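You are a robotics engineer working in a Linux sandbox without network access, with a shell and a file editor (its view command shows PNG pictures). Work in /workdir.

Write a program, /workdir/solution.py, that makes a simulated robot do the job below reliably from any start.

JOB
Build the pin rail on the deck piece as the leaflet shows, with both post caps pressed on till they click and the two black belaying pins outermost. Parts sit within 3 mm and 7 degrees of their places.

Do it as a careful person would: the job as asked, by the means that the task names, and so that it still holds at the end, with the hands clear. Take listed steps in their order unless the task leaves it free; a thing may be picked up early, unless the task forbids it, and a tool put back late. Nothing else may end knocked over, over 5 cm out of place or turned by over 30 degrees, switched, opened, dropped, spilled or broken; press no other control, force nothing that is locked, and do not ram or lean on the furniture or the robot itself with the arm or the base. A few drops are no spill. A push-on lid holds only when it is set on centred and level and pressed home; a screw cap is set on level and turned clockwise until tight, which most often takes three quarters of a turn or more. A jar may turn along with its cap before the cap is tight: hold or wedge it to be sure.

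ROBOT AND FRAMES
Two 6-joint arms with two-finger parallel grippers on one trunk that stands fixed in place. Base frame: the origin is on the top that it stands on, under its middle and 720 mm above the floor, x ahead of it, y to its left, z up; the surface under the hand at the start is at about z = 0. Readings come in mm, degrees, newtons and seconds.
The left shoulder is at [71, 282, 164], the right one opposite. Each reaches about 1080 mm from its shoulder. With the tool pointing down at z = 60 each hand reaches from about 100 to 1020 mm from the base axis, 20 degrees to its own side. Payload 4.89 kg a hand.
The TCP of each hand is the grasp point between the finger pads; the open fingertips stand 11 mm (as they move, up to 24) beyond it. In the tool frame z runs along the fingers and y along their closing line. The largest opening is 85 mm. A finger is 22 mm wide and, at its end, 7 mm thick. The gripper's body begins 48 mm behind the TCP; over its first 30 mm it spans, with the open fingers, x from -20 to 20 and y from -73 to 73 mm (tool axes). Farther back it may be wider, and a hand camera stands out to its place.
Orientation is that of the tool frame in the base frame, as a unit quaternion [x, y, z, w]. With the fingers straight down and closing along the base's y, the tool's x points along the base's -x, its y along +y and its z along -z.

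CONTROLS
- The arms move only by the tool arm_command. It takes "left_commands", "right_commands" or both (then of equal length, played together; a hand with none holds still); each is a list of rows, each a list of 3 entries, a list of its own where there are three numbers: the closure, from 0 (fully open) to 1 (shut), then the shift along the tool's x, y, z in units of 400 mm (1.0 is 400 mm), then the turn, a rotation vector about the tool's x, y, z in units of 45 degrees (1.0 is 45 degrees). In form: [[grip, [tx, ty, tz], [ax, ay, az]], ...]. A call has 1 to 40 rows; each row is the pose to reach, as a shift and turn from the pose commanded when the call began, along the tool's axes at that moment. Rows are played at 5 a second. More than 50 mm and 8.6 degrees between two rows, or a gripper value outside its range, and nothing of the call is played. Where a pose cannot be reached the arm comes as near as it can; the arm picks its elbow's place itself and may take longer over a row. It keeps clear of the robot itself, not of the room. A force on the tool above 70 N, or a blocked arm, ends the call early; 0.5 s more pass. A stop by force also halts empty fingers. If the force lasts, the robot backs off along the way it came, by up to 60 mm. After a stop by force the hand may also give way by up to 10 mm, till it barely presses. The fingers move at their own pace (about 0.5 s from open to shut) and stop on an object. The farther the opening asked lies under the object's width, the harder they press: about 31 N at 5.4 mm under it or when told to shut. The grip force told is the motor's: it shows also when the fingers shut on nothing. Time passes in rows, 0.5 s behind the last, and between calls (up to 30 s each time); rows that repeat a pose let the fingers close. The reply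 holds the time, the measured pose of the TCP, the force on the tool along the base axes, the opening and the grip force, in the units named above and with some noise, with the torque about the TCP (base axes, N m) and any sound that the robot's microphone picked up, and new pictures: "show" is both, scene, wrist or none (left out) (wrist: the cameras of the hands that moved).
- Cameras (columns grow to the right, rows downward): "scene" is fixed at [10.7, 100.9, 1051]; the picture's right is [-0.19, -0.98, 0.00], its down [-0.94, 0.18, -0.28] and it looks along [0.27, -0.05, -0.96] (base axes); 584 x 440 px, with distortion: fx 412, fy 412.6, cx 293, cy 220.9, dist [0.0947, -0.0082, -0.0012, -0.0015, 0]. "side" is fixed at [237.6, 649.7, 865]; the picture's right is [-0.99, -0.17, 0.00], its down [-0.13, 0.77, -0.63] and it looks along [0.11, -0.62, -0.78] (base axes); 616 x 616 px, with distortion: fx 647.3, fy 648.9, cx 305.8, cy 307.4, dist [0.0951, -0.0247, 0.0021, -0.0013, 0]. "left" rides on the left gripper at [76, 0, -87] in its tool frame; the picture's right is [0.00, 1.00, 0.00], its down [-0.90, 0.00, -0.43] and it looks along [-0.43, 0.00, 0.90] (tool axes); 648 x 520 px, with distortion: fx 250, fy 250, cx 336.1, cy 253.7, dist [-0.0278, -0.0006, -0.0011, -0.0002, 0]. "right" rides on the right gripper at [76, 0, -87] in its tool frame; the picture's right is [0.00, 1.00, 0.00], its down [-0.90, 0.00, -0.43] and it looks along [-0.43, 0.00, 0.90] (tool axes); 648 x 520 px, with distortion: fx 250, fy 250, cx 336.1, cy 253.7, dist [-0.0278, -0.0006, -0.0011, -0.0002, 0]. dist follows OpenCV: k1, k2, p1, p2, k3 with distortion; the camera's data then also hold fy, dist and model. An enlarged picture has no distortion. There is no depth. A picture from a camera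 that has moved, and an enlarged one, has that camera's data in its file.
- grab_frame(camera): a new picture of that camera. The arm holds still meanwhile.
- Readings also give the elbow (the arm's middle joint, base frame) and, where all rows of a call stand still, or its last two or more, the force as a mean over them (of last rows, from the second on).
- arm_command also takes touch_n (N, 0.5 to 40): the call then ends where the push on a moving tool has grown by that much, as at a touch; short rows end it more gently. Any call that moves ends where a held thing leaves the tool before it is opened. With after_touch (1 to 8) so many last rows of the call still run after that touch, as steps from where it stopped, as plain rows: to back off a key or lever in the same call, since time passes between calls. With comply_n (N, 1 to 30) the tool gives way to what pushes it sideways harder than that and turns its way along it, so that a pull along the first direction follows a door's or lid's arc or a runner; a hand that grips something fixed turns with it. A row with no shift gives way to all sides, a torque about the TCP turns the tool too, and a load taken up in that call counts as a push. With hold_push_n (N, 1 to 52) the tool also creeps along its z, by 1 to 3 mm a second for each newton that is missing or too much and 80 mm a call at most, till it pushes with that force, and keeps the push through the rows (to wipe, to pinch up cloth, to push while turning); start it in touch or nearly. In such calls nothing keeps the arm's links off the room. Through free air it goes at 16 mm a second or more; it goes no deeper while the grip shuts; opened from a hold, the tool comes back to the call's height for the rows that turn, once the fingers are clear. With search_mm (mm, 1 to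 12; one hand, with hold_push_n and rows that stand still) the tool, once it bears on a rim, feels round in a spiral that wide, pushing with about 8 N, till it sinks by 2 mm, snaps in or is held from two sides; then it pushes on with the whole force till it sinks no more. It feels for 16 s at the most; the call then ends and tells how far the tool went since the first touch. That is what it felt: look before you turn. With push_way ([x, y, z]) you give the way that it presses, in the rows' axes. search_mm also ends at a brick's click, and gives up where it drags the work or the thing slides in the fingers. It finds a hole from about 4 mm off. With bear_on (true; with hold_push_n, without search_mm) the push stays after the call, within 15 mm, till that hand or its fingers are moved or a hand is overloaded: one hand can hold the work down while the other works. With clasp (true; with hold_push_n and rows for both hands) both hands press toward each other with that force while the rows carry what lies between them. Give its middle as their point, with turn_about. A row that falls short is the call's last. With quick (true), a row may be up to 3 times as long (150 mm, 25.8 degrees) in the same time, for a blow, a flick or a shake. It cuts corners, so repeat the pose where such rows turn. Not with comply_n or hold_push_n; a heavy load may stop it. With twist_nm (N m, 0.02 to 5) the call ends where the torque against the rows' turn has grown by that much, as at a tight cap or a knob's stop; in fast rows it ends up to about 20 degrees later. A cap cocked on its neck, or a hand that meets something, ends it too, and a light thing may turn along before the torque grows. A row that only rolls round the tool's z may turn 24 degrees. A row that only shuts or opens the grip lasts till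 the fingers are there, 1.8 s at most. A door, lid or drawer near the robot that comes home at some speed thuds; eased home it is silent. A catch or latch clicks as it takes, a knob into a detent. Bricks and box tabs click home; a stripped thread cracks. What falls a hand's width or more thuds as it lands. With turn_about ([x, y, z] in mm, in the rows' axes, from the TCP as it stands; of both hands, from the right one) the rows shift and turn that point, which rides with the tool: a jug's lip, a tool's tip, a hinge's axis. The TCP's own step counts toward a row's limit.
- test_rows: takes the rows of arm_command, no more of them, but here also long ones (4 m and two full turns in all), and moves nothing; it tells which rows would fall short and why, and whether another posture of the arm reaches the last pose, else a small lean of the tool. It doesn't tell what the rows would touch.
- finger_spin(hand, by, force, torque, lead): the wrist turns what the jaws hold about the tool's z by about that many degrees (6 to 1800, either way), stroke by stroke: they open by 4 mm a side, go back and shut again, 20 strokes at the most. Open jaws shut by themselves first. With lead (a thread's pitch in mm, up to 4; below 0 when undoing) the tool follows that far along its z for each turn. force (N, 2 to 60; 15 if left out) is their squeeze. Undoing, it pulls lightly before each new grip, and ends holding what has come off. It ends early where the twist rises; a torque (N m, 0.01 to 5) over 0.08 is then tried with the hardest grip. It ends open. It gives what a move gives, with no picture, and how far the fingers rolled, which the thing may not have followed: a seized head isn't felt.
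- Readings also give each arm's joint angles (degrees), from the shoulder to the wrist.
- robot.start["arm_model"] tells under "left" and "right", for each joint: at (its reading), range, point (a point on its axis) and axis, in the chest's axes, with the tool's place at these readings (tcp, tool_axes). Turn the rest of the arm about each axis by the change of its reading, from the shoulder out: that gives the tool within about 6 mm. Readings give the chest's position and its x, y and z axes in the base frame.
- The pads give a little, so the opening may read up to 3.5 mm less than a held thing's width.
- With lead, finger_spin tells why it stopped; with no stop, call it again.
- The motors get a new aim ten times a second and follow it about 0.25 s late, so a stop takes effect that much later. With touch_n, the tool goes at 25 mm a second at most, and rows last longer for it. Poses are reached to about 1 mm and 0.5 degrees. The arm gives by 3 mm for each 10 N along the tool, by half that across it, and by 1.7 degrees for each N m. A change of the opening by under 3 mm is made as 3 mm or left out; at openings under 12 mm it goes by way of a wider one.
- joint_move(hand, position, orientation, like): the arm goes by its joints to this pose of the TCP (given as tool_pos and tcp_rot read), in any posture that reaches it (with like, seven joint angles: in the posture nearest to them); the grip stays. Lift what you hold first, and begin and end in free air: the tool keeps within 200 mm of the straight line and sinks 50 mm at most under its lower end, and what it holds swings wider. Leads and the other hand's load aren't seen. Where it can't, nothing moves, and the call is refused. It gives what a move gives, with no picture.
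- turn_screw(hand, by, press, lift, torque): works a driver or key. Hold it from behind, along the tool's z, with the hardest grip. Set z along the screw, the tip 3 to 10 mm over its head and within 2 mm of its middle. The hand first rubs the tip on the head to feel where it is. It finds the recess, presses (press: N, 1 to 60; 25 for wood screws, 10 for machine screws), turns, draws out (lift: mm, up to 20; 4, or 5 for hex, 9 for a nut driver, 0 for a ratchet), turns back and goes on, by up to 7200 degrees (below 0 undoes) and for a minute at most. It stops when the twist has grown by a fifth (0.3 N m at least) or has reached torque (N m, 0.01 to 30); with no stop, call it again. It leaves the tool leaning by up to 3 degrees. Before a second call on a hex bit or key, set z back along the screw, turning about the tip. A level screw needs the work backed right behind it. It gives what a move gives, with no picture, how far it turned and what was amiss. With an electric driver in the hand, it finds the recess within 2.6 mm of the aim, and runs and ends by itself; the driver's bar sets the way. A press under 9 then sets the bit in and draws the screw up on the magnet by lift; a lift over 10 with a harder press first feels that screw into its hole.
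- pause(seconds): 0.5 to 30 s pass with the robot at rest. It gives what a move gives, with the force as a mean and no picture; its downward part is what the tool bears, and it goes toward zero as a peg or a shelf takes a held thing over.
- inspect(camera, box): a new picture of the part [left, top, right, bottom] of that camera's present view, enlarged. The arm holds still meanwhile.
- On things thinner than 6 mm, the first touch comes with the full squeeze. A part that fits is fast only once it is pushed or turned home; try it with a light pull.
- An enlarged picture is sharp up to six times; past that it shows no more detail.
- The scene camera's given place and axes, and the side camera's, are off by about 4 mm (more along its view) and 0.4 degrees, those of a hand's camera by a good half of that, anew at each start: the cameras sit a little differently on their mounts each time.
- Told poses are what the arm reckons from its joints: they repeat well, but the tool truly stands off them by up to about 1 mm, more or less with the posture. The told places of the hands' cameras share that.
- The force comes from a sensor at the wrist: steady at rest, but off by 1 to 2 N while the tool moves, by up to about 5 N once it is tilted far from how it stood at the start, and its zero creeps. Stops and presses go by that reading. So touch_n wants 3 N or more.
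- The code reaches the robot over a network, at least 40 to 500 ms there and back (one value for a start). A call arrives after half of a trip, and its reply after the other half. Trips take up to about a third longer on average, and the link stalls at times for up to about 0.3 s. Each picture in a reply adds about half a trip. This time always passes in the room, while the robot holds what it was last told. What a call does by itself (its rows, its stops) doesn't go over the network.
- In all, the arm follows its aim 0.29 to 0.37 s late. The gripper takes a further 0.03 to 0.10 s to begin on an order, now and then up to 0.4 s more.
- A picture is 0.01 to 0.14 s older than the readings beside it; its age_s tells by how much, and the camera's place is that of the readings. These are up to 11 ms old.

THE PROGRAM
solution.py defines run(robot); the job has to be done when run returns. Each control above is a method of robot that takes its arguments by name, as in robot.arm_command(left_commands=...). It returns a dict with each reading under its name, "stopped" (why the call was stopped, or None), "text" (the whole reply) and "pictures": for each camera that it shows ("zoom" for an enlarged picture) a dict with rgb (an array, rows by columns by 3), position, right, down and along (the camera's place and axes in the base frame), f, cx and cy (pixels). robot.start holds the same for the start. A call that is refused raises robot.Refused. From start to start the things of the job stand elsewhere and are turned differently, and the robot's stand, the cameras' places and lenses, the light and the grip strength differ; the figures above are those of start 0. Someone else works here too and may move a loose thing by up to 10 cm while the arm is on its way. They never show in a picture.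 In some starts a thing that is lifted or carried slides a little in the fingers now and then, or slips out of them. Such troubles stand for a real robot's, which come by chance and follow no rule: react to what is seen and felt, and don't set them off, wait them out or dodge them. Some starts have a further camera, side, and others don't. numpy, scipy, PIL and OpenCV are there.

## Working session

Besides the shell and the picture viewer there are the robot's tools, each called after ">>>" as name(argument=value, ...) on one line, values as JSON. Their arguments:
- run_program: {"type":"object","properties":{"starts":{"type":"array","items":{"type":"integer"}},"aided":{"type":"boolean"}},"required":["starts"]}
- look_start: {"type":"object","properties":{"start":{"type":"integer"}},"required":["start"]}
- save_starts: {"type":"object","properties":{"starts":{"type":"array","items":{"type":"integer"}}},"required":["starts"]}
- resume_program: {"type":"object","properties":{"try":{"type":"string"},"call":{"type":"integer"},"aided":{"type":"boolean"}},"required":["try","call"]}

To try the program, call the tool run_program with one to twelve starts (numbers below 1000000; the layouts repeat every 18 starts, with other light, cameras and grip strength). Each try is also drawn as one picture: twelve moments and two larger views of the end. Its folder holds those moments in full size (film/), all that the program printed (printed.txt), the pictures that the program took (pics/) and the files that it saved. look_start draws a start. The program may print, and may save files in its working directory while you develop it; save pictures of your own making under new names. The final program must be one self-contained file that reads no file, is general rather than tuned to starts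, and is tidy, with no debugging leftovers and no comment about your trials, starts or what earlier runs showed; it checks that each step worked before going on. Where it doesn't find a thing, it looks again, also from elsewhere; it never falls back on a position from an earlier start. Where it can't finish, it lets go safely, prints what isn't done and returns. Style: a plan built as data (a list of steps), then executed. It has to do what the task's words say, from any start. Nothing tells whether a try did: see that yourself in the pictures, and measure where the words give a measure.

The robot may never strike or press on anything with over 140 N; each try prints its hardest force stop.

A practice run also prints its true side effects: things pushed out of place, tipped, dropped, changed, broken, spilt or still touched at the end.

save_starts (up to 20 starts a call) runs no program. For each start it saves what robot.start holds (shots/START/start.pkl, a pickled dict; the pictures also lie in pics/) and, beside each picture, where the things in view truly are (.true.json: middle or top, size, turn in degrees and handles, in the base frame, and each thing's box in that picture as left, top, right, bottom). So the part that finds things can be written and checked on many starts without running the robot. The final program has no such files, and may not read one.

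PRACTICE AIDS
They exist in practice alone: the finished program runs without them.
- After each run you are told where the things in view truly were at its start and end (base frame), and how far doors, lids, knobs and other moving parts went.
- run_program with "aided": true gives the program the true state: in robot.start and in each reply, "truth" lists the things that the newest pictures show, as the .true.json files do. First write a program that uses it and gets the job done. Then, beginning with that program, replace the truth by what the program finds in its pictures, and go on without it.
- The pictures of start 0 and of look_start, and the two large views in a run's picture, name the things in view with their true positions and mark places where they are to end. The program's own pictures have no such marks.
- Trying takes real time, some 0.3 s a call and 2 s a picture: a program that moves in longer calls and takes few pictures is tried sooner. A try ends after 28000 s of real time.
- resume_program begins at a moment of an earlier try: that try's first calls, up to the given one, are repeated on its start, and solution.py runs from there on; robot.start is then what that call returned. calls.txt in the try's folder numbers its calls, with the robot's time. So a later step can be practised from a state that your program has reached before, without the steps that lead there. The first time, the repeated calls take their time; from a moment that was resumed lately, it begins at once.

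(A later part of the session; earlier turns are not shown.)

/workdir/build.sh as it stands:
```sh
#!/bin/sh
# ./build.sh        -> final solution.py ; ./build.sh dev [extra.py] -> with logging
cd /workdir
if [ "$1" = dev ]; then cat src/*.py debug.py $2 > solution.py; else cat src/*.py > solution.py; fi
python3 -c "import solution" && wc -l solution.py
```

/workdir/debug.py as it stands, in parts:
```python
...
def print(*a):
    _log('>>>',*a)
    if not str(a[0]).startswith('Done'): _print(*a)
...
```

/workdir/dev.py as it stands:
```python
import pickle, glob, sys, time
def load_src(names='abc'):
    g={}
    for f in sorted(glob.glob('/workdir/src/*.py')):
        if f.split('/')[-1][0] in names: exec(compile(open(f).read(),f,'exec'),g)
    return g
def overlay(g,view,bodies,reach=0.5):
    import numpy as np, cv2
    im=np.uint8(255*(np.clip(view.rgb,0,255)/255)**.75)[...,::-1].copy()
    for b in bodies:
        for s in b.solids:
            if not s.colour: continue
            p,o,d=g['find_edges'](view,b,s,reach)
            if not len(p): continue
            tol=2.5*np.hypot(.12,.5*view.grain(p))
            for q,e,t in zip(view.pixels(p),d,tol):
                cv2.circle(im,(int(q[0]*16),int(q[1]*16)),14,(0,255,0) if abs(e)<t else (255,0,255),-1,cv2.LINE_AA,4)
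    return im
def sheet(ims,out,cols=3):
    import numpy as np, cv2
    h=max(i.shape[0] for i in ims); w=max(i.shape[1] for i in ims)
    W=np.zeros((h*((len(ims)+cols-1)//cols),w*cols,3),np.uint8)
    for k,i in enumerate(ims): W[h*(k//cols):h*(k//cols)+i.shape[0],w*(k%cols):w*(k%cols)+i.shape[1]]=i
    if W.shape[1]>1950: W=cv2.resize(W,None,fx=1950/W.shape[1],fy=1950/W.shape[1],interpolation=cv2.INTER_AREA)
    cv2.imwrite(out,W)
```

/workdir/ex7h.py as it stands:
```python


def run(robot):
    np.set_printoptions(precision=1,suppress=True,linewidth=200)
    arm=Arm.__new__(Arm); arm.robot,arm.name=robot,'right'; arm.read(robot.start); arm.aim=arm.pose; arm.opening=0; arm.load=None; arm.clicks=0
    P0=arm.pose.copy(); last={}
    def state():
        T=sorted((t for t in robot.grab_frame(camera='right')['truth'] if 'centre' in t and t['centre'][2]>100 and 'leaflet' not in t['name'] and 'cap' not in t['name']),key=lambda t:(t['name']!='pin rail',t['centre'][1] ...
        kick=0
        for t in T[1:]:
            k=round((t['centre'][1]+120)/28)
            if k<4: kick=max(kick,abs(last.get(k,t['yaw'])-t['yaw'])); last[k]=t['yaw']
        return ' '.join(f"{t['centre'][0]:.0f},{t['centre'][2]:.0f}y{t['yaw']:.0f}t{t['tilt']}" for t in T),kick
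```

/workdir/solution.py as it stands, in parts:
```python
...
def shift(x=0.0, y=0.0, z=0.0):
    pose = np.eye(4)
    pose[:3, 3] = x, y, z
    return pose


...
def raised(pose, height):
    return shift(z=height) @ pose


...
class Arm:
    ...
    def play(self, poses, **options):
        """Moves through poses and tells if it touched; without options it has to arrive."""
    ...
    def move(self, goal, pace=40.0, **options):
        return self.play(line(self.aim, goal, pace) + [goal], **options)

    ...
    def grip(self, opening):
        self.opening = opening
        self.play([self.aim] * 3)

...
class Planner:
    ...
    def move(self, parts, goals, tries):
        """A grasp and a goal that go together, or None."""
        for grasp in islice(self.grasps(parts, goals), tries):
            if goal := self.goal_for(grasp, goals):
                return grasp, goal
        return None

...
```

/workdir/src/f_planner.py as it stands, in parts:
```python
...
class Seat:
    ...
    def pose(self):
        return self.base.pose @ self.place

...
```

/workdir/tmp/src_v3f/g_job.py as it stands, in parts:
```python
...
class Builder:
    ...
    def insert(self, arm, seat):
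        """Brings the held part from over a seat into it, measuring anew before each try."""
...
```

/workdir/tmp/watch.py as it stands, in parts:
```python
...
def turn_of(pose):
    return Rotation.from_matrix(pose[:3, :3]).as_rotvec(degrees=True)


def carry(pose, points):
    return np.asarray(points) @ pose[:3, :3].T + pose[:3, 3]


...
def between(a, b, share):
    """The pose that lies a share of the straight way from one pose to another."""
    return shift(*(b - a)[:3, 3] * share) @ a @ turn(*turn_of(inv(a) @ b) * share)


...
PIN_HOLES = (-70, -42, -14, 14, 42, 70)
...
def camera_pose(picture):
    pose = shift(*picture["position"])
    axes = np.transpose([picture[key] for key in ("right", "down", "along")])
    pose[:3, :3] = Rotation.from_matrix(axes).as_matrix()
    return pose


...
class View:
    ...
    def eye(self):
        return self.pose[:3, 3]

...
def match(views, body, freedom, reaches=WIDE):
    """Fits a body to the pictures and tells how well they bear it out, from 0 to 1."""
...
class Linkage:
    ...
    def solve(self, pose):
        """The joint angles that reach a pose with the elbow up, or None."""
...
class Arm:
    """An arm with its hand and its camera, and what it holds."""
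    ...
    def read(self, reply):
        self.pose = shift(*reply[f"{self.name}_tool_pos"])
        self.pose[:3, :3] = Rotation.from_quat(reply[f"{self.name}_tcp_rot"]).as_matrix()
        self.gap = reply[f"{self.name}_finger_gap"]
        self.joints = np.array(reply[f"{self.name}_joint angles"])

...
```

```bash
cd /workdir && cat > tmp/posediff2.py <<'E'
import sys,json,glob,pickle,numpy as np
sys.path.insert(0,'/workdir')
from dev import *
g=load_src('abcd'); globals().update({k:v for k,v in g.items() if not k.startswith('__')})
np.set_printoptions(precision=2,suppress=True,linewidth=200)
Rs=pickle.load(open('/workdir/runs/026_start56/replies.pkl','rb'))
class R: start=Rs[0]
arms={n:Arm(R,n) for n in('right','left')}
print([ (r['left_tool_pos']) for r in Rs[:14] if isinstance(r,dict) and 'left_tool_pos' in r])
print([ (r['right_tool_pos']) for r in Rs[20:40] if isinstance(r,dict) and 'left_tool_pos' in r])
for n,a in arms.items(): print(n,a.camera[:3,3])
for k in range(2,330):
    r,p=Rs[k],Rs[k-1]
    if isinstance(r,dict) and 'zoom' in (r.get('pictures') or {}) and isinstance(p,dict):
        if 'left_tool_pos' not in p: p=Rs[k-2]
        for n,a in arms.items():
            if n+'_tool_pos' not in p: continue
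            a.read(p); C=camera_pose(r['pictures']['zoom']); H=C@inv(a.camera)
            if norm((H-a.pose)[:3,3])<20: print(k,n[0],a.pose[:3,3].round(),'world',(H-a.pose)[:3,3],'cam in tool',(inv(a.pose)@C)[:3,3],turn_of(inv(a.pose)@H),(p['stopped'] or '')[:8])
E
python3 tmp/posediff2.py | cut -c1-250 | head -50
```

```text
[[559.4, 39.5, 352.1], [539.4, 469.8, 370.4], [539.5, 469.6, 370.4], [539.5, 469.6, 370.4], [539.7, 469.5, 370.4]]
[[312.7, -189.5, 298.4], [323.4, 51.3, 296.0], [202.5, -133.8, 277.0], [201.2, 9.8, 176.7], [241.7, 117.6, 191.5]]
right [ 75.8   0.2 -87.5]
left [ 75.7  -0.2 -86.4]
8 r [330. -55. 253.] world [0.03 0.11 0.18] cam in tool [ 75.76   0.3  -87.66] [-0.05 -0.01  0.05] 
9 r [330. -55. 253.] world [0.03 0.12 0.18] cam in tool [ 75.76   0.3  -87.66] [-0.05 -0.01  0.04] 
16 l [333. -49. 254.] world [ 0.06  0.28 -0.28] cam in tool [ 75.73   0.21 -86.07] [ 0.03 -0.03  0.07] 
17 l [333. -49. 254.] world [-0.03  0.28 -0.28] cam in tool [ 75.83   0.21 -86.08] [ 0.03 -0.04  0.07] 
23 r [ 313. -190.  298.] world [ 0.34  0.42 -0.23] cam in tool [ 75.58   0.57 -87.16] [-0.02 -0.05 -0.01] 
27 r [323.  51. 296.] world [-0.01  0.17  0.02] cam in tool [ 75.94   0.36 -87.38] [ 0.06 -0.08 -0.08] 
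31 r [ 202. -134.  277.] world [ 0.    0.08 -0.17] cam in tool [ 75.81   0.04 -87.36] [-0.11  0.01 -0.08] 
35 r [201.  10. 177.] world [-0.47 -0.   -0.39] cam in tool [ 75.59  -0.27 -87.49] [-0.02  0.26  0.02] 
39 r [242. 118. 192.] world [0.26 0.12 0.12] cam in tool [ 75.48   0.37 -87.62] [0.   0.03 0.03] 
44 r [293.   4. 159.] world [0.3  0.7  0.11] cam in tool [ 75.25  -0.28 -87.51] [ 0.25  0.14 -0.15] 
51 l [333. 204. 193.] world [-0.25  0.04 -0.06] cam in tool [ 75.88  -0.11 -86.44] [ 0.08  0.05 -0.05] 
55 l [317.  47. 161.] world [ 0.32 -0.34  0.05] cam in tool [ 75.97  -0.15 -86.61] [ 0.33  0.01 -0.1 ] 
60 l [390. 125. 150.] world [-0.03  0.3  -0.08] cam in tool [ 75.68   0.09 -86.36] [ 0.06  0.03 -0.07] 
69 l [ 330. -154.  135.] world [0.05 0.22 0.12] cam in tool [ 75.73   0.12 -86.45] [ 0.05 -0.05  0.02] 
74 r [ 484. -153.  241.] world [-0.18  0.78 -0.29] cam in tool [ 75.47  -0.22 -87.42] [ 0.27  0.2  -0.05] 
82 l [ 331. -154.  102.] world [-0.16  0.18 -0.11] cam in tool [ 75.85   0.08 -86.3 ] [0.04 0.01 0.02] stopped 
85 l [ 330. -154.  152.] world [-0.25  0.2   0.09] cam in tool [ 75.95  -0.1  -86.5 ] [-0.07  0.    0.01] 
90 l [389. 180. 149.] world [0.16 0.39 0.01] cam in tool [ 75.66   0.24 -86.3 ] [ 0.06 -0.08 -0.03] 
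99 l [330.  54. 135.] world [ 0.06  0.03 -0.21] cam in tool [ 75.75  -0.17 -86.1 ] [ 0.02 -0.07 -0.03] 
105 l [330.  54. 100.] world [ 0.03  0.12 -0.15] cam in tool [ 75.67  -0.17 -86.25] [-0.02 -0.   -0.05] stopped 
108 l [330.  54. 150.] world [-0.    0.01  0.03] cam in tool [ 75.67  -0.12 -86.45] [-0.    0.02  0.05] 
115 r [ 182. -172.   91.] world [-0.48  0.58 -1.14] cam in tool [ 76.08  -0.27 -86.83] [0.13 0.24 0.02] 
130 r [292. -66. 319.] world [ 0.03 -0.03  0.01] cam in tool [ 75.65   0.07 -87.6 ] [ 0.04  0.08 -0.11] 
134 r [254.  92. 177.] world [-0.41  0.26 -0.46] cam in tool [ 75.88  -0.14 -87.52] [0.04 0.23 0.01] 
138 r [246. -88. 279.] world [ 0.12 -0.03 -0.03] cam in tool [ 75.62   0.14 -87.51] [ 0.02  0.04 -0.06] 
143 r [254. -88.  96.] world [ 0.05  0.45 -0.37] cam in tool [ 75.8    0.17 -87.5 ] [-0.08  0.29 -0.02] 
152 r [331. -50. 167.] world [-0.22  0.68 -0.32] cam in tool [ 76.1   -0.03 -87.5 ] [-0.08  0.25  0.08] 
158 r [330. -48. 127.] world [-0.39  0.32 -0.69] cam in tool [ 75.7   -0.14 -87.17] [-0.02  0.28  0.07] stopped 
161 r [330. -48. 177.] world [-0.41  0.82 -0.49] cam in tool [ 76.2   -0.14 -87.37] [-0.02  0.27  0.08] 
166 r [220. 142.  96.] world [-0.07  0.27 -0.32] cam in tool [ 75.93   0.33 -87.14] [-0.01 -0.03 -0.09] 
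176 r [ 329. -153.  169.] world [-0.21 -0.16 -0.15] cam in tool [ 75.95   0.13 -87.4 ] [0.03 0.04 0.04] 
180 r [ 330. -153.  142.] world [0.07 0.12 0.03] cam in tool [ 75.83   0.3  -87.45] [-0.03 -0.06  0.02] stopped 
183 r [ 330. -154.  192.] world [ 0.32  0.13 -0.43] cam in tool [ 75.62   0.3  -86.95] [-0.04 -0.1   0.02] 
190 l [318. 206.  95.] world [ 0.15 -0.05  0.11] cam in tool [ 75.56  -0.13 -86.5 ] [ 0.   -0.01  0.09] 
196 l [398. 130. 292.] world [ 0.23 -0.19  0.06] cam in tool [ 75.78  -0.01 -86.64] [ 0.34  0.05 -0.09] 
200 l [304. 144. 194.] world [-0.15 -0.03  0.13] cam in tool [ 75.75  -0.14 -86.62] [0.06 0.05 0.01] 
204 l [288. -12. 161.] world [ 0.05 -0.43  0.02] cam in tool [ 75.99  -0.04 -86.69] [ 0.23  0.05 -0.11] 
209 l [284. 145.  95.] world [-0.    0.31 -0.01] cam in tool [ 75.79   0.18 -86.31] [ 0.06 -0.06 -0.02] 
218 l [330.  54. 168.] world [ 0.14  0.14 -0.  ] cam in tool [ 75.56  -0.04 -86.4 ] [-0.    0.    0.02] 
224 l [330.  55. 142.] world [0.2  0.18 0.08] cam in tool [ 75.53   0.04 -86.45] [-0.02 -0.02  0.07] stopped 
227 l [330.  56. 191.] world [0.09 0.15 0.17] cam in tool [ 75.63   0.04 -86.55] [-0.01 -0.01  0.08] 
233 r [ 330. -154.  207.] world [-0.21  0.14 -0.02] cam in tool [ 76.1    0.25 -87.4 ] [-0.05 -0.06 -0.01] 
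242 r [ 330. -153.  208.] world [-0.11 -0.08 -0.23] cam in tool [ 76.     0.05 -87.2 ] [-0.04 -0.06 -0.  ] 
246 r [330.  54. 208.] world [-0.02  0.18 -0.13] cam in tool [ 75.9    0.25 -87.3 ] [-0.07 -0.05 -0.02] 
255 r [329.  54. 208.] world [-0.13  0.42 -0.24] cam in tool [ 76.     0.55 -87.2 ] [-0.04 -0.05 -0.01] 
260 r [ 395. -280.  132.] world [0.37 0.14 0.16] cam in tool [ 75.5    0.25 -87.6 ] [-0.05 -0.04 -0.01] 
```

```bash
cd /workdir && cat > tmp/posediff3.py <<'E'
import sys,json,glob,pickle,numpy as np
sys.path.insert(0,'/workdir')
from dev import *
g=load_src('abcd'); globals().update({k:v for k,v in g.items() if not k.startswith('__')})
np.set_printoptions(precision=2,suppress=True,linewidth=200)
for run in sorted(glob.glob('/workdir/runs/026_*')):
    Rs=pickle.load(open(run+'/replies.pkl','rb'))
    class R: start=Rs[0]
    arms={n:Arm(R,n) for n in('right','left')}; D={n:[] for n in arms}
    for k in range(2,len(Rs)):
        r,p=Rs[k],Rs[k-1]
        if isinstance(r,dict) and 'zoom' in (r.get('pictures') or {}) and isinstance(p,dict):
            for n,a in arms.items():
                if n+'_tool_pos' not in p: continue
                a.read(p); C=camera_pose(r['pictures']['zoom']); H=C@inv(a.camera)
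                if norm((H-a.pose)[:3,3])<20: D[n].append((a.pose.copy(),turn_of(H@inv(a.pose)),(C-a.pose@a.camera)[:3,3]))
    for n in arms:
        if len(D[n])<25: continue
        A=np.vstack([np.hstack([np.eye(3),P[:3,:3]]) for P,_,_ in D[n]])
        out=[]
        for j in(1,2):
            y=np.concatenate([d[j] for d in D[n]]); s=np.linalg.solve(A.T@A+.05*np.eye(6),A.T@y)
            out.append(f'rms {y.std():.3f}->{(y-A@s).std():.3f} world {s[:3]} tool {s[3:]}')
        print(run[-7:],n[0],len(D[n]),'ROT',out[0],'POS',out[1])
E
python3 tmp/posediff3.py | cut -c1-250 | head -50; sed -n 1,75p src/a_geometry.py
```

```text
start48 r 96 ROT rms 0.064->0.045 world [-0.    0.07 -0.05] tool [-0.03 -0.08 -0.1 ] POS rms 0.284->0.173 world [0.06 0.21 0.41] tool [-0.03 -0.34  0.57]
start48 l 92 ROT rms 0.054->0.045 world [ 0.01  0.06 -0.03] tool [-0.01 -0.02 -0.01] POS rms 0.209->0.182 world [ 0.    0.02 -0.56] tool [-0.17  0.03 -0.64]
start56 r 73 ROT rms 0.115->0.046 world [ 0.15 -0.13 -0.08] tool [ 0.12  0.11 -0.1 ] POS rms 0.265->0.185 world [-0.12  0.23  0.46] tool [-0.1  -0.2   0.57]
start56 l 31 ROT rms 0.117->0.039 world [ 0.15 -0.15 -0.03] tool [ 0.17  0.15 -0.03] POS rms 0.212->0.136 world [-0.01 -0.01 -0.56] tool [-0.01  0.2  -0.53]
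start57 l 76 ROT rms 0.068->0.041 world [-0.01 -0.07  0.03] tool [-0.06  0.09  0.04] POS rms 0.267->0.164 world [ 0.    0.04 -0.71] tool [-0.   -0.21 -0.34]
start61 l 70 ROT rms 0.064->0.047 world [-0.05 -0.13 -0.04] tool [-0.03  0.09 -0.  ] POS rms 0.245->0.174 world [-0.02 -0.02 -0.6 ] tool [-0.16 -0.22 -0.63]
start64 l 52 ROT rms 0.061->0.048 world [-0.06 -0.07  0.12] tool [-0.02  0.06  0.1 ] POS rms 0.235->0.166 world [ 0.05 -0.06 -0.49] tool [ 0.13 -0.24 -0.54]
start65 r 126 ROT rms 0.060->0.045 world [-0.05 -0.09 -0.02] tool [-0.03  0.02 -0.02] POS rms 0.309->0.169 world [ 0.17 -0.28  0.44] tool [-0.15  0.25  0.29]
start65 l 196 ROT rms 0.079->0.046 world [-0.03 -0.09 -0.  ] tool [-0.04  0.11 -0.03] POS rms 0.254->0.170 world [ 0.01  0.04 -0.76] tool [-0.13 -0.14 -0.9 ]
start66 r 37 ROT rms 0.074->0.044 world [ 0.03 -0.06 -0.03] tool [ 0.09  0.08 -0.04] POS rms 0.237->0.168 world [0.07 0.17 0.05] tool [ 0.2  -0.23  0.23]
start66 l 29 ROT rms 0.059->0.044 world [ 0.03 -0.07 -0.07] tool [ 0.05  0.07 -0.04] POS rms 0.225->0.176 world [ 0.01  0.02 -0.7 ] tool [-0.1   0.08 -0.94]
start67 l 72 ROT rms 0.061->0.046 world [0.01 0.03 0.11] tool [0.04 0.03 0.15] POS rms 0.208->0.153 world [ 0.05  0.04 -0.53] tool [-0.07 -0.07 -0.78]
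start68 l 75 ROT rms 0.058->0.048 world [-0.02 -0.02 -0.1 ] tool [-0.01  0.05 -0.12] POS rms 0.249->0.175 world [-0.    0.02 -0.76] tool [ 0.02 -0.2  -0.83]
start69 l 82 ROT rms 0.055->0.044 world [ 0.02  0.03 -0.1 ] tool [ 0.   -0.05 -0.07] POS rms 0.216->0.177 world [-0.01  0.04 -0.49] tool [-0.28  0.08 -0.54]
start70 l 53 ROT rms 0.061->0.046 world [-0.08 -0.03 -0.02] tool [-0.07  0.03 -0.05] POS rms 0.293->0.151 world [-0.1   0.06 -1.03] tool [ 0.13 -0.46 -1.05]
start71 l 61 ROT rms 0.069->0.040 world [ 0.1  -0.08  0.02] tool [0.1  0.04 0.03] POS rms 0.290->0.165 world [ 0.   -0.02 -0.94] tool [ 0.21  0.01 -1.25]
"""Builds the pin rail: two posts, the rail, two pressed-on caps and six belaying pins.

The parts are known by shape and colour. Their outlines are fitted to the pictures of
the hand cameras, and every move is checked against the model of the bench that results.
Lengths are in mm and angles in degrees; a pose is a 4 x 4 matrix in the base frame.
"""
from collections import namedtuple
from contextlib import suppress
from functools import lru_cache
from itertools import islice, product

import cv2
import numpy as np
from numpy.linalg import inv, norm
from scipy.optimize import minimize
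from scipy.spatial import ConvexHull
from scipy.spatial.transform import Rotation

# ---------------------------------------------------------------- geometry

UP = np.array([0.0, 0.0, 1.0])


def shift(x=0.0, y=0.0, z=0.0):
    pose = np.eye(4)
    pose[:3, 3] = x, y, z
    return pose


def turn(x=0.0, y=0.0, z=0.0):
    """The pose that turns by a rotation vector."""
    pose = np.eye(4)
    pose[:3, :3] = cv2.Rodrigues(np.radians([x, y, z]))[0]
    return pose


def turn_of(pose):
    return Rotation.from_matrix(pose[:3, :3]).as_rotvec(degrees=True)


def carry(pose, points):
    return np.asarray(points) @ pose[:3, :3].T + pose[:3, 3]


def placed(pose, point):
    """The same orientation at another point."""
    return shift(*(point - pose[:3, 3])) @ pose


def raised(pose, height):
    return shift(z=height) @ pose


def nudged(pose, frame, step):
    """The pose after a shift (step[:3]) and a turn (step[3:]) in the axes of a frame."""
    return frame @ shift(*step[:3]) @ turn(*step[3:]) @ inv(frame) @ pose


def unit(vectors):
    return vectors / (norm(vectors, axis=-1, keepdims=True) + 1e-12)


def dot(a, b):
    return (a * b).sum(-1)


def angle(a, b):
    return np.degrees(np.arccos(np.clip(unit(a) @ unit(b), -1, 1)))


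def swing(a, b):
    """The smallest turn that takes direction a to direction b."""
    return turn(*unit(np.cross(a, b)) * angle(a, b))
```

```bash
cd /workdir && cat > tmp/posediff4.py <<'E'
import sys,re,json,glob,pickle,numpy as np
sys.path.insert(0,'/workdir')
from dev import *
g=load_src('abcd'); globals().update({k:v for k,v in g.items() if not k.startswith('__')})
np.set_printoptions(precision=2,suppress=True,linewidth=200)
GAINS=(1,.8,.6,.4,.25); rows=[]
for run in sorted(sum((glob.glob('/workdir/runs/'+a+'_*') for a in sys.argv[1:]),[])):
    Rs=pickle.load(open(run+'/replies.pkl','rb')); S=pickle.load(open(run+'/samples.pkl','rb'))
    class R: start=Rs[0]
    arms={n:Arm(R,n) for n in('right','left')}; sk={n:[np.eye(4) for _ in GAINS] for n in arms}; SK={}; last=Rs[0]
    for k in range(1,len(Rs)):
        r=Rs[k]
        if not isinstance(r,dict): continue
        if 'left_tool_pos' in r: last=r
        if 'zoom' in (r.get('pictures') or {}):
            for n,a in arms.items():
                a.read(last); H=camera_pose(r['pictures']['zoom'])@inv(a.camera)
                if norm((H-a.pose)[:3,3])<2:
                    sk[n]=[between(s,inv(a.pose)@H,G) for s,G in zip(sk[n],GAINS)]; SK[k]=(H,sk[n])
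    sight={}
    for l in open(run+'/log.txt'):
        m=re.match(r'\[(\d+) \d+s\] +(sight|rim) q \S+ \[(.*?)\]',l)
        if m: sight.setdefault(int(m[1]),[]).append(np.array(m[3].split(),float)[:2])
    held=None
    for n,tag,pose,tan,bodies,hand,state in S:
        if tag.startswith('held ') and 'pin' in tag: held=(n,bodies[0][1])
        elif tag.startswith('held2'): held=None
        elif tag.startswith('seated') and held and n in SK and held[0] in SK and n in sight and held[0] in sight:
            m,P=held; held=None; H0,s=SK[m]; H1=SK[n][0]; pt=carry(inv(H0)@P,(0,0,25))
            deck=state[0][1]; at=carry(H1,pt); hole=min((carry(deck,(0,y,72)) for y in PIN_HOLES),key=lambda h:norm(h-at))
            err=(at-hole)[:2]-sum(sight[m][:2]); push=sum(sight[n][:2])-sum(sight[m][:2])
            rows.append(np.r_[err,push,np.concatenate([(carry(H0,pt)-carry(H0@inv(x),pt))[:2] for x in s])])
rows=np.array(rows); rows=rows[abs(rows[:,:2]).max(1)<2.5]; print(len(rows),'aim err mean',rows[:,:2].mean(0),'sd',rows[:,:2].std(0),'max',abs(rows[:,:2]).max(0),'push sd',rows[:,2:4].std(0),'max',abs(rows[:,2:4]).max(0))
for j,G in enumerate(GAINS):
    s=rows[:,4+2*j:6+2*j]; e=rows[:,:2]-s
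    print(G,'skew sd',s.std(0),'corr',[round(np.corrcoef(s[:,i],rows[:,i])[0,1],2) for i in(0,1)],'corr push',[round(np.corrcoef(s[:,i],rows[:,2+i])[0,1],2) for i in(0,1)],'left',e.std(0),'max',abs(e).max(0))
E
python3 tmp/posediff4.py 018 019 026 2>&1 | cut -c1-250 | tail
```

```text
152 aim err mean [ 0.06 -0.05] sd [0.4  0.34] max [1.56 1.01] push sd [0.33 0.39] max [1.81 1.32]
1 skew sd [0.29 0.3 ] corr [np.float64(0.15), np.float64(0.25)] corr push [np.float64(-0.14), np.float64(-0.29)] left [0.46 0.39] max [2.07 1.27]
0.8 skew sd [0.25 0.26] corr [np.float64(0.17), np.float64(0.27)] corr push [np.float64(-0.12), np.float64(-0.3)] left [0.43 0.36] max [1.99 1.24]
0.6 skew sd [0.22 0.22] corr [np.float64(0.17), np.float64(0.29)] corr push [np.float64(-0.11), np.float64(-0.29)] left [0.42 0.35] max [1.95 1.21]
0.4 skew sd [0.2 0.2] corr [np.float64(0.17), np.float64(0.31)] corr push [np.float64(-0.09), np.float64(-0.25)] left [0.41 0.34] max [1.91 1.14]
0.25 skew sd [0.19 0.19] corr [np.float64(0.16), np.float64(0.32)] corr push [np.float64(-0.08), np.float64(-0.21)] left [0.41 0.33] max [1.85 1.06]
```

```bash
cd /workdir && cat > ex9.py <<'E'
    import random
    dx=random.SystemRandom().choice(CHOICES)+random.SystemRandom().uniform(-.1,.1)
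    state()
    g=shift(dx,0,0)@P0; arm.play([raised(g,3),g,g])
    robot.inspect(camera='right',box=[274,205,398,305])
    s,k=state(); print(f'dx {dx:.2f} moved',(arm.pose-P0)[:3,3],s[:16],k)
    arm.grip(18); k1=state()[1]; arm.move(raised(arm.aim,50),12); k2=state()[1]
    robot.pause(seconds=2); state(); robot.pause(seconds=1); print('kicks',k1,k2,'lasting',state()[1])
E
(cat src/[a-d]_*.py ex7h.py; sed 's/CHOICES/(-0.9,-1.2)/' ex9.py) > solution.py; python3 -c "import solution"
```

```text
(no output)
```

>>> resume_program(try="030_start200", call=318, aided=true)

```text
start 200: the program ran to its end; ended at 518 s after 12 calls; force stops 0; side effects: none; picture: runs/038_start200/film.png
truly, at the start (base frame, mm): bitt post middle [390.0, 125.0, 60.0], turned -90.0 degrees; bitt post middle [390.0, 180.0, 60.0], turned -90.0 degrees; pin rail middle [202.0, -171.0, 13.0], turned -85.0 degrees; iron belaying pin middle [395.0, -280.0, 40.0], turned -90.0 degrees; wooden belaying pin middle [395.0, -225.0, 40.0], turned -90.0 degrees; wooden belaying pin middle [330.0, -225.0, 40.0], turned -90.0 degrees; wooden belaying pin middle [330.0, -280.0, 40.0], turned -90.0 degrees; wooden belaying pin middle [265.0, -280.0, 40.0], turned -90.0 degrees; iron belaying pin middle [265.0, -225.0, 40.0], turned -90.0 degrees; post cap middle [220.0, 142.0, 21.0], turned 147.0 degrees; post cap middle [319.0, 205.0, 21.0], turned 45.0 degrees; pin rail leaflet middle [611.0, -38.0, 133.0], turned -92.0 degrees; deck piece middle [330.0, -50.0, 22.0], turned -90.0 degrees; pin rail board middle [340.0, -50.0, 16.0], turned -90.0 degrees
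truly, at the end (base frame, mm): bitt post middle [331.0, -153.0, 71.0], turned -90.0 degrees; bitt post middle [331.0, 55.0, 71.0], turned -90.0 degrees; pin rail middle [331.0, -49.0, 107.0], turned -90.0 degrees; iron belaying pin middle [331.0, -119.0, 113.0], turned -150.0 degrees; wooden belaying pin middle [331.0, -91.0, 113.0], turned -149.0 degrees; wooden belaying pin middle [331.0, -7.0, 113.0], turned -90.0 degrees; wooden belaying pin middle [331.0, -35.0, 113.0], turned -150.0 degrees; iron belaying pin middle [266.0, -225.0, 40.0], turned -90.0 degrees; post cap middle [331.0, 55.0, 126.0], turned 148.0 degrees; deck piece middle [331.0, -50.0, 22.0], turned -90.0 degrees; pin rail board middle [340.0, -50.0, 16.0], turned -90.0 degrees; pin rail leaflet middle [611.0, -38.0, 133.0], turned -92.0 degrees
dx -1.12 moved [-0.5  0.2  0.1] 331,107y-90t0 33 0
kicks 0 0 lasting 0
```

```bash
cd /workdir && (cat src/[a-d]_*.py ex7h.py; sed 's/CHOICES/(-0.3,0,-1.5,-0.8)/' ex9.py) > solution.py; python3 -c "import solution"
```

```text
(no output)
```

>>> resume_program(try="030_start200", call=318, aided=true)

```text
start 200: the program ran to its end; ended at 518 s after 12 calls; force stops 0; side effects: none; picture: runs/039_start200/film.png
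truly, at the start (base frame, mm): bitt post middle [390.0, 125.0, 60.0], turned -90.0 degrees; bitt post middle [390.0, 180.0, 60.0], turned -90.0 degrees; pin rail middle [202.0, -171.0, 13.0], turned -85.0 degrees; iron belaying pin middle [395.0, -280.0, 40.0], turned -90.0 degrees; wooden belaying pin middle [395.0, -225.0, 40.0], turned -90.0 degrees; wooden belaying pin middle [330.0, -225.0, 40.0], turned -90.0 degrees; wooden belaying pin middle [330.0, -280.0, 40.0], turned -90.0 degrees; wooden belaying pin middle [265.0, -280.0, 40.0], turned -90.0 degrees; iron belaying pin middle [265.0, -225.0, 40.0], turned -90.0 degrees; post cap middle [220.0, 142.0, 21.0], turned 147.0 degrees; post cap middle [319.0, 205.0, 21.0], turned 45.0 degrees; pin rail leaflet middle [611.0, -38.0, 133.0], turned -92.0 degrees; deck piece middle [330.0, -50.0, 22.0], turned -90.0 degrees; pin rail board middle [340.0, -50.0, 16.0], turned -90.0 degrees
truly, at the end (base frame, mm): bitt post middle [331.0, -153.0, 71.0], turned -90.0 degrees; bitt post middle [331.0, 55.0, 71.0], turned -90.0 degrees; pin rail middle [331.0, -49.0, 107.0], turned -90.0 degrees; iron belaying pin middle [331.0, -119.0, 113.0], turned -150.0 degrees; wooden belaying pin middle [331.0, -91.0, 113.0], turned -149.0 degrees; wooden belaying pin middle [331.0, -7.0, 113.0], turned -90.0 degrees; wooden belaying pin middle [331.0, -35.0, 113.0], turned -150.0 degrees; iron belaying pin middle [266.0, -225.0, 40.0], turned -90.0 degrees; post cap middle [331.0, 55.0, 126.0], turned 148.0 degrees; deck piece middle [331.0, -50.0, 22.0], turned -90.0 degrees; pin rail board middle [340.0, -50.0, 16.0], turned -90.0 degrees; pin rail leaflet middle [611.0, -38.0, 133.0], turned -92.0 degrees
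dx -1.42 moved [-1.1  0.1 -0.3] 331,107y-90t0 33 0
kicks 0 0 lasting 0
```

>>> resume_program(try="030_start200", call=318, aided=true)

```text
start 200: the program ran to its end; ended at 518 s after 12 calls; force stops 0; side effects: none; picture: runs/040_start200/film.png
truly, at the start (base frame, mm): bitt post middle [390.0, 125.0, 60.0], turned -90.0 degrees; bitt post middle [390.0, 180.0, 60.0], turned -90.0 degrees; pin rail middle [202.0, -171.0, 13.0], turned -85.0 degrees; iron belaying pin middle [395.0, -280.0, 40.0], turned -90.0 degrees; wooden belaying pin middle [395.0, -225.0, 40.0], turned -90.0 degrees; wooden belaying pin middle [330.0, -225.0, 40.0], turned -90.0 degrees; wooden belaying pin middle [330.0, -280.0, 40.0], turned -90.0 degrees; wooden belaying pin middle [265.0, -280.0, 40.0], turned -90.0 degrees; iron belaying pin middle [265.0, -225.0, 40.0], turned -90.0 degrees; post cap middle [220.0, 142.0, 21.0], turned 147.0 degrees; post cap middle [319.0, 205.0, 21.0], turned 45.0 degrees; pin rail leaflet middle [611.0, -38.0, 133.0], turned -92.0 degrees; deck piece middle [330.0, -50.0, 22.0], turned -90.0 degrees; pin rail board middle [340.0, -50.0, 16.0], turned -90.0 degrees
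truly, at the end (base frame, mm): bitt post middle [331.0, -153.0, 71.0], turned -90.0 degrees; bitt post middle [331.0, 55.0, 71.0], turned -90.0 degrees; pin rail middle [331.0, -49.0, 107.0], turned -90.0 degrees; iron belaying pin middle [331.0, -119.0, 113.0], turned -150.0 degrees; wooden belaying pin middle [331.0, -91.0, 113.0], turned -149.0 degrees; wooden belaying pin middle [331.0, -7.0, 113.0], turned -90.0 degrees; wooden belaying pin middle [331.0, -35.0, 113.0], turned -150.0 degrees; iron belaying pin middle [266.0, -225.0, 40.0], turned -90.0 degrees; post cap middle [331.0, 55.0, 126.0], turned 148.0 degrees; deck piece middle [331.0, -50.0, 22.0], turned -90.0 degrees; pin rail board middle [340.0, -50.0, 16.0], turned -90.0 degrees; pin rail leaflet middle [611.0, -38.0, 133.0], turned -92.0 degrees
dx -1.50 moved [-1.2 -0.1 -0.3] 331,107y-90t0 33 0
kicks 0 0 lasting 0
```

>>> resume_program(try="030_start200", call=318, aided=true)

```text
start 200: the program ran to its end; ended at 518 s after 12 calls; force stops 0; side effects: bitts pin4 does not stay where it was left; picture: runs/041_start200/film.png
truly, at the start (base frame, mm): bitt post middle [390.0, 125.0, 60.0], turned -90.0 degrees; bitt post middle [390.0, 180.0, 60.0], turned -90.0 degrees; pin rail middle [202.0, -171.0, 13.0], turned -85.0 degrees; iron belaying pin middle [395.0, -280.0, 40.0], turned -90.0 degrees; wooden belaying pin middle [395.0, -225.0, 40.0], turned -90.0 degrees; wooden belaying pin middle [330.0, -225.0, 40.0], turned -90.0 degrees; wooden belaying pin middle [330.0, -280.0, 40.0], turned -90.0 degrees; wooden belaying pin middle [265.0, -280.0, 40.0], turned -90.0 degrees; iron belaying pin middle [265.0, -225.0, 40.0], turned -90.0 degrees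; post cap middle [220.0, 142.0, 21.0], turned 147.0 degrees; post cap middle [319.0, 205.0, 21.0], turned 45.0 degrees; pin rail leaflet middle [611.0, -38.0, 133.0], turned -92.0 degrees; deck piece middle [330.0, -50.0, 22.0], turned -90.0 degrees; pin rail board middle [340.0, -50.0, 16.0], turned -90.0 degrees
truly, at the end (base frame, mm): bitt post middle [329.0, -153.0, 72.0], turned -90.0 degrees; bitt post middle [330.0, 55.0, 71.0], turned -90.0 degrees; pin rail middle [328.0, -48.0, 107.0], turned -90.0 degrees; iron belaying pin middle [327.0, -118.0, 114.0], turned -76.0 degrees; wooden belaying pin middle [328.0, -90.0, 113.0], turned -128.0 degrees; wooden belaying pin middle [329.0, -7.0, 113.0], turned -15.0 degrees; wooden belaying pin middle [329.0, -34.0, 113.0], turned -135.0 degrees; iron belaying pin middle [266.0, -225.0, 40.0], turned -90.0 degrees; post cap middle [329.0, 56.0, 127.0], turned 149.0 degrees; deck piece middle [331.0, -50.0, 22.0], turned -90.0 degrees; pin rail board middle [340.0, -50.0, 16.0], turned -90.0 degrees; pin rail leaflet middle [611.0, -38.0, 133.0], turned -92.0 degrees
dx -0.07 moved [-0.2 -0.2  0.2] 332,107y-90t0 33 0
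kicks 73.0 30.0 lasting 1.0
```

>>> resume_program(try="030_start200", call=318, aided=true)

```text
start 200: the program ran to its end; ended at 518 s after 12 calls; force stops 0; side effects: none; picture: runs/042_start200/film.png
truly, at the start (base frame, mm): bitt post middle [390.0, 125.0, 60.0], turned -90.0 degrees; bitt post middle [390.0, 180.0, 60.0], turned -90.0 degrees; pin rail middle [202.0, -171.0, 13.0], turned -85.0 degrees; iron belaying pin middle [395.0, -280.0, 40.0], turned -90.0 degrees; wooden belaying pin middle [395.0, -225.0, 40.0], turned -90.0 degrees; wooden belaying pin middle [330.0, -225.0, 40.0], turned -90.0 degrees; wooden belaying pin middle [330.0, -280.0, 40.0], turned -90.0 degrees; wooden belaying pin middle [265.0, -280.0, 40.0], turned -90.0 degrees; iron belaying pin middle [265.0, -225.0, 40.0], turned -90.0 degrees; post cap middle [220.0, 142.0, 21.0], turned 147.0 degrees; post cap middle [319.0, 205.0, 21.0], turned 45.0 degrees; pin rail leaflet middle [611.0, -38.0, 133.0], turned -92.0 degrees; deck piece middle [330.0, -50.0, 22.0], turned -90.0 degrees; pin rail board middle [340.0, -50.0, 16.0], turned -90.0 degrees
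truly, at the end (base frame, mm): bitt post middle [331.0, -153.0, 71.0], turned -90.0 degrees; bitt post middle [331.0, 55.0, 71.0], turned -90.0 degrees; pin rail middle [331.0, -49.0, 107.0], turned -90.0 degrees; iron belaying pin middle [331.0, -119.0, 113.0], turned -150.0 degrees; wooden belaying pin middle [331.0, -91.0, 113.0], turned -149.0 degrees; wooden belaying pin middle [331.0, -7.0, 113.0], turned -90.0 degrees; wooden belaying pin middle [331.0, -35.0, 113.0], turned -150.0 degrees; iron belaying pin middle [266.0, -225.0, 40.0], turned -90.0 degrees; post cap middle [331.0, 55.0, 126.0], turned 148.0 degrees; deck piece middle [331.0, -50.0, 22.0], turned -90.0 degrees; pin rail board middle [340.0, -50.0, 16.0], turned -90.0 degrees; pin rail leaflet middle [611.0, -38.0, 133.0], turned -92.0 degrees
dx -1.49 moved [-1.2 -0.1 -0.3] 331,107y-90t0 33 0
kicks 0 0 lasting 0
```

>>> resume_program(try="030_start200", call=318, aided=true)

```text
start 200: the program ran to its end; ended at 518 s after 12 calls; force stops 0; side effects: none; picture: runs/043_start200/film.png
truly, at the start (base frame, mm): bitt post middle [390.0, 125.0, 60.0], turned -90.0 degrees; bitt post middle [390.0, 180.0, 60.0], turned -90.0 degrees; pin rail middle [202.0, -171.0, 13.0], turned -85.0 degrees; iron belaying pin middle [395.0, -280.0, 40.0], turned -90.0 degrees; wooden belaying pin middle [395.0, -225.0, 40.0], turned -90.0 degrees; wooden belaying pin middle [330.0, -225.0, 40.0], turned -90.0 degrees; wooden belaying pin middle [330.0, -280.0, 40.0], turned -90.0 degrees; wooden belaying pin middle [265.0, -280.0, 40.0], turned -90.0 degrees; iron belaying pin middle [265.0, -225.0, 40.0], turned -90.0 degrees; post cap middle [220.0, 142.0,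 21.0], turned 147.0 degrees; post cap middle [319.0, 205.0, 21.0], turned 45.0 degrees; pin rail leaflet middle [611.0, -38.0, 133.0], turned -92.0 degrees; deck piece middle [330.0, -50.0, 22.0], turned -90.0 degrees; pin rail board middle [340.0, -50.0, 16.0], turned -90.0 degrees
truly, at the end (base frame, mm): bitt post middle [331.0, -153.0, 71.0], turned -90.0 degrees; bitt post middle [331.0, 55.0, 71.0], turned -90.0 degrees; pin rail middle [331.0, -49.0, 107.0], turned -90.0 degrees; iron belaying pin middle [331.0, -119.0, 113.0], turned -150.0 degrees; wooden belaying pin middle [331.0, -91.0, 113.0], turned -149.0 degrees; wooden belaying pin middle [331.0, -7.0, 113.0], turned -90.0 degrees; wooden belaying pin middle [331.0, -35.0, 113.0], turned -150.0 degrees; iron belaying pin middle [266.0, -225.0, 40.0], turned -90.0 degrees; post cap middle [331.0, 55.0, 126.0], turned 148.0 degrees; deck piece middle [331.0, -50.0, 22.0], turned -90.0 degrees; pin rail board middle [340.0, -50.0, 16.0], turned -90.0 degrees; pin rail leaflet middle [611.0, -38.0, 133.0], turned -92.0 degrees
dx -0.33 moved [-0.5  0.2 -0.3] 331,107y-90t0 33 0
kicks 0 0 lasting 0
```

>>> resume_program(try="030_start200", call=318, aided=true)

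```text
start 200: the program ran to its end; ended at 518 s after 12 calls; force stops 0; side effects: none; picture: runs/044_start200/film.png
truly, at the start (base frame, mm): bitt post middle [390.0, 125.0, 60.0], turned -90.0 degrees; bitt post middle [390.0, 180.0, 60.0], turned -90.0 degrees; pin rail middle [202.0, -171.0, 13.0], turned -85.0 degrees; iron belaying pin middle [395.0, -280.0, 40.0], turned -90.0 degrees; wooden belaying pin middle [395.0, -225.0, 40.0], turned -90.0 degrees; wooden belaying pin middle [330.0, -225.0, 40.0], turned -90.0 degrees; wooden belaying pin middle [330.0, -280.0, 40.0], turned -90.0 degrees; wooden belaying pin middle [265.0, -280.0, 40.0], turned -90.0 degrees; iron belaying pin middle [265.0, -225.0, 40.0], turned -90.0 degrees; post cap middle [220.0, 142.0, 21.0], turned 147.0 degrees; post cap middle [319.0, 205.0, 21.0], turned 45.0 degrees; pin rail leaflet middle [611.0, -38.0, 133.0], turned -92.0 degrees; deck piece middle [330.0, -50.0, 22.0], turned -90.0 degrees; pin rail board middle [340.0, -50.0, 16.0], turned -90.0 degrees
truly, at the end (base frame, mm): bitt post middle [331.0, -153.0, 71.0], turned -90.0 degrees; bitt post middle [331.0, 55.0, 71.0], turned -90.0 degrees; pin rail middle [331.0, -49.0, 107.0], turned -90.0 degrees; iron belaying pin middle [331.0, -119.0, 113.0], turned -150.0 degrees; wooden belaying pin middle [331.0, -91.0, 113.0], turned -149.0 degrees; wooden belaying pin middle [331.0, -7.0, 113.0], turned -90.0 degrees; wooden belaying pin middle [331.0, -35.0, 113.0], turned -150.0 degrees; iron belaying pin middle [266.0, -225.0, 40.0], turned -90.0 degrees; post cap middle [331.0, 55.0, 126.0], turned 148.0 degrees; deck piece middle [331.0, -50.0, 22.0], turned -90.0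 degrees; pin rail board middle [340.0, -50.0, 16.0], turned -90.0 degrees; pin rail leaflet middle [611.0, -38.0, 133.0], turned -92.0 degrees
dx -0.73 moved [-0.5  0.2  0.1] 331,107y-90t0 33 0
kicks 0 0 lasting 0
```

```bash
cd /workdir && ./build.sh
```

```text
1984 solution.py
```

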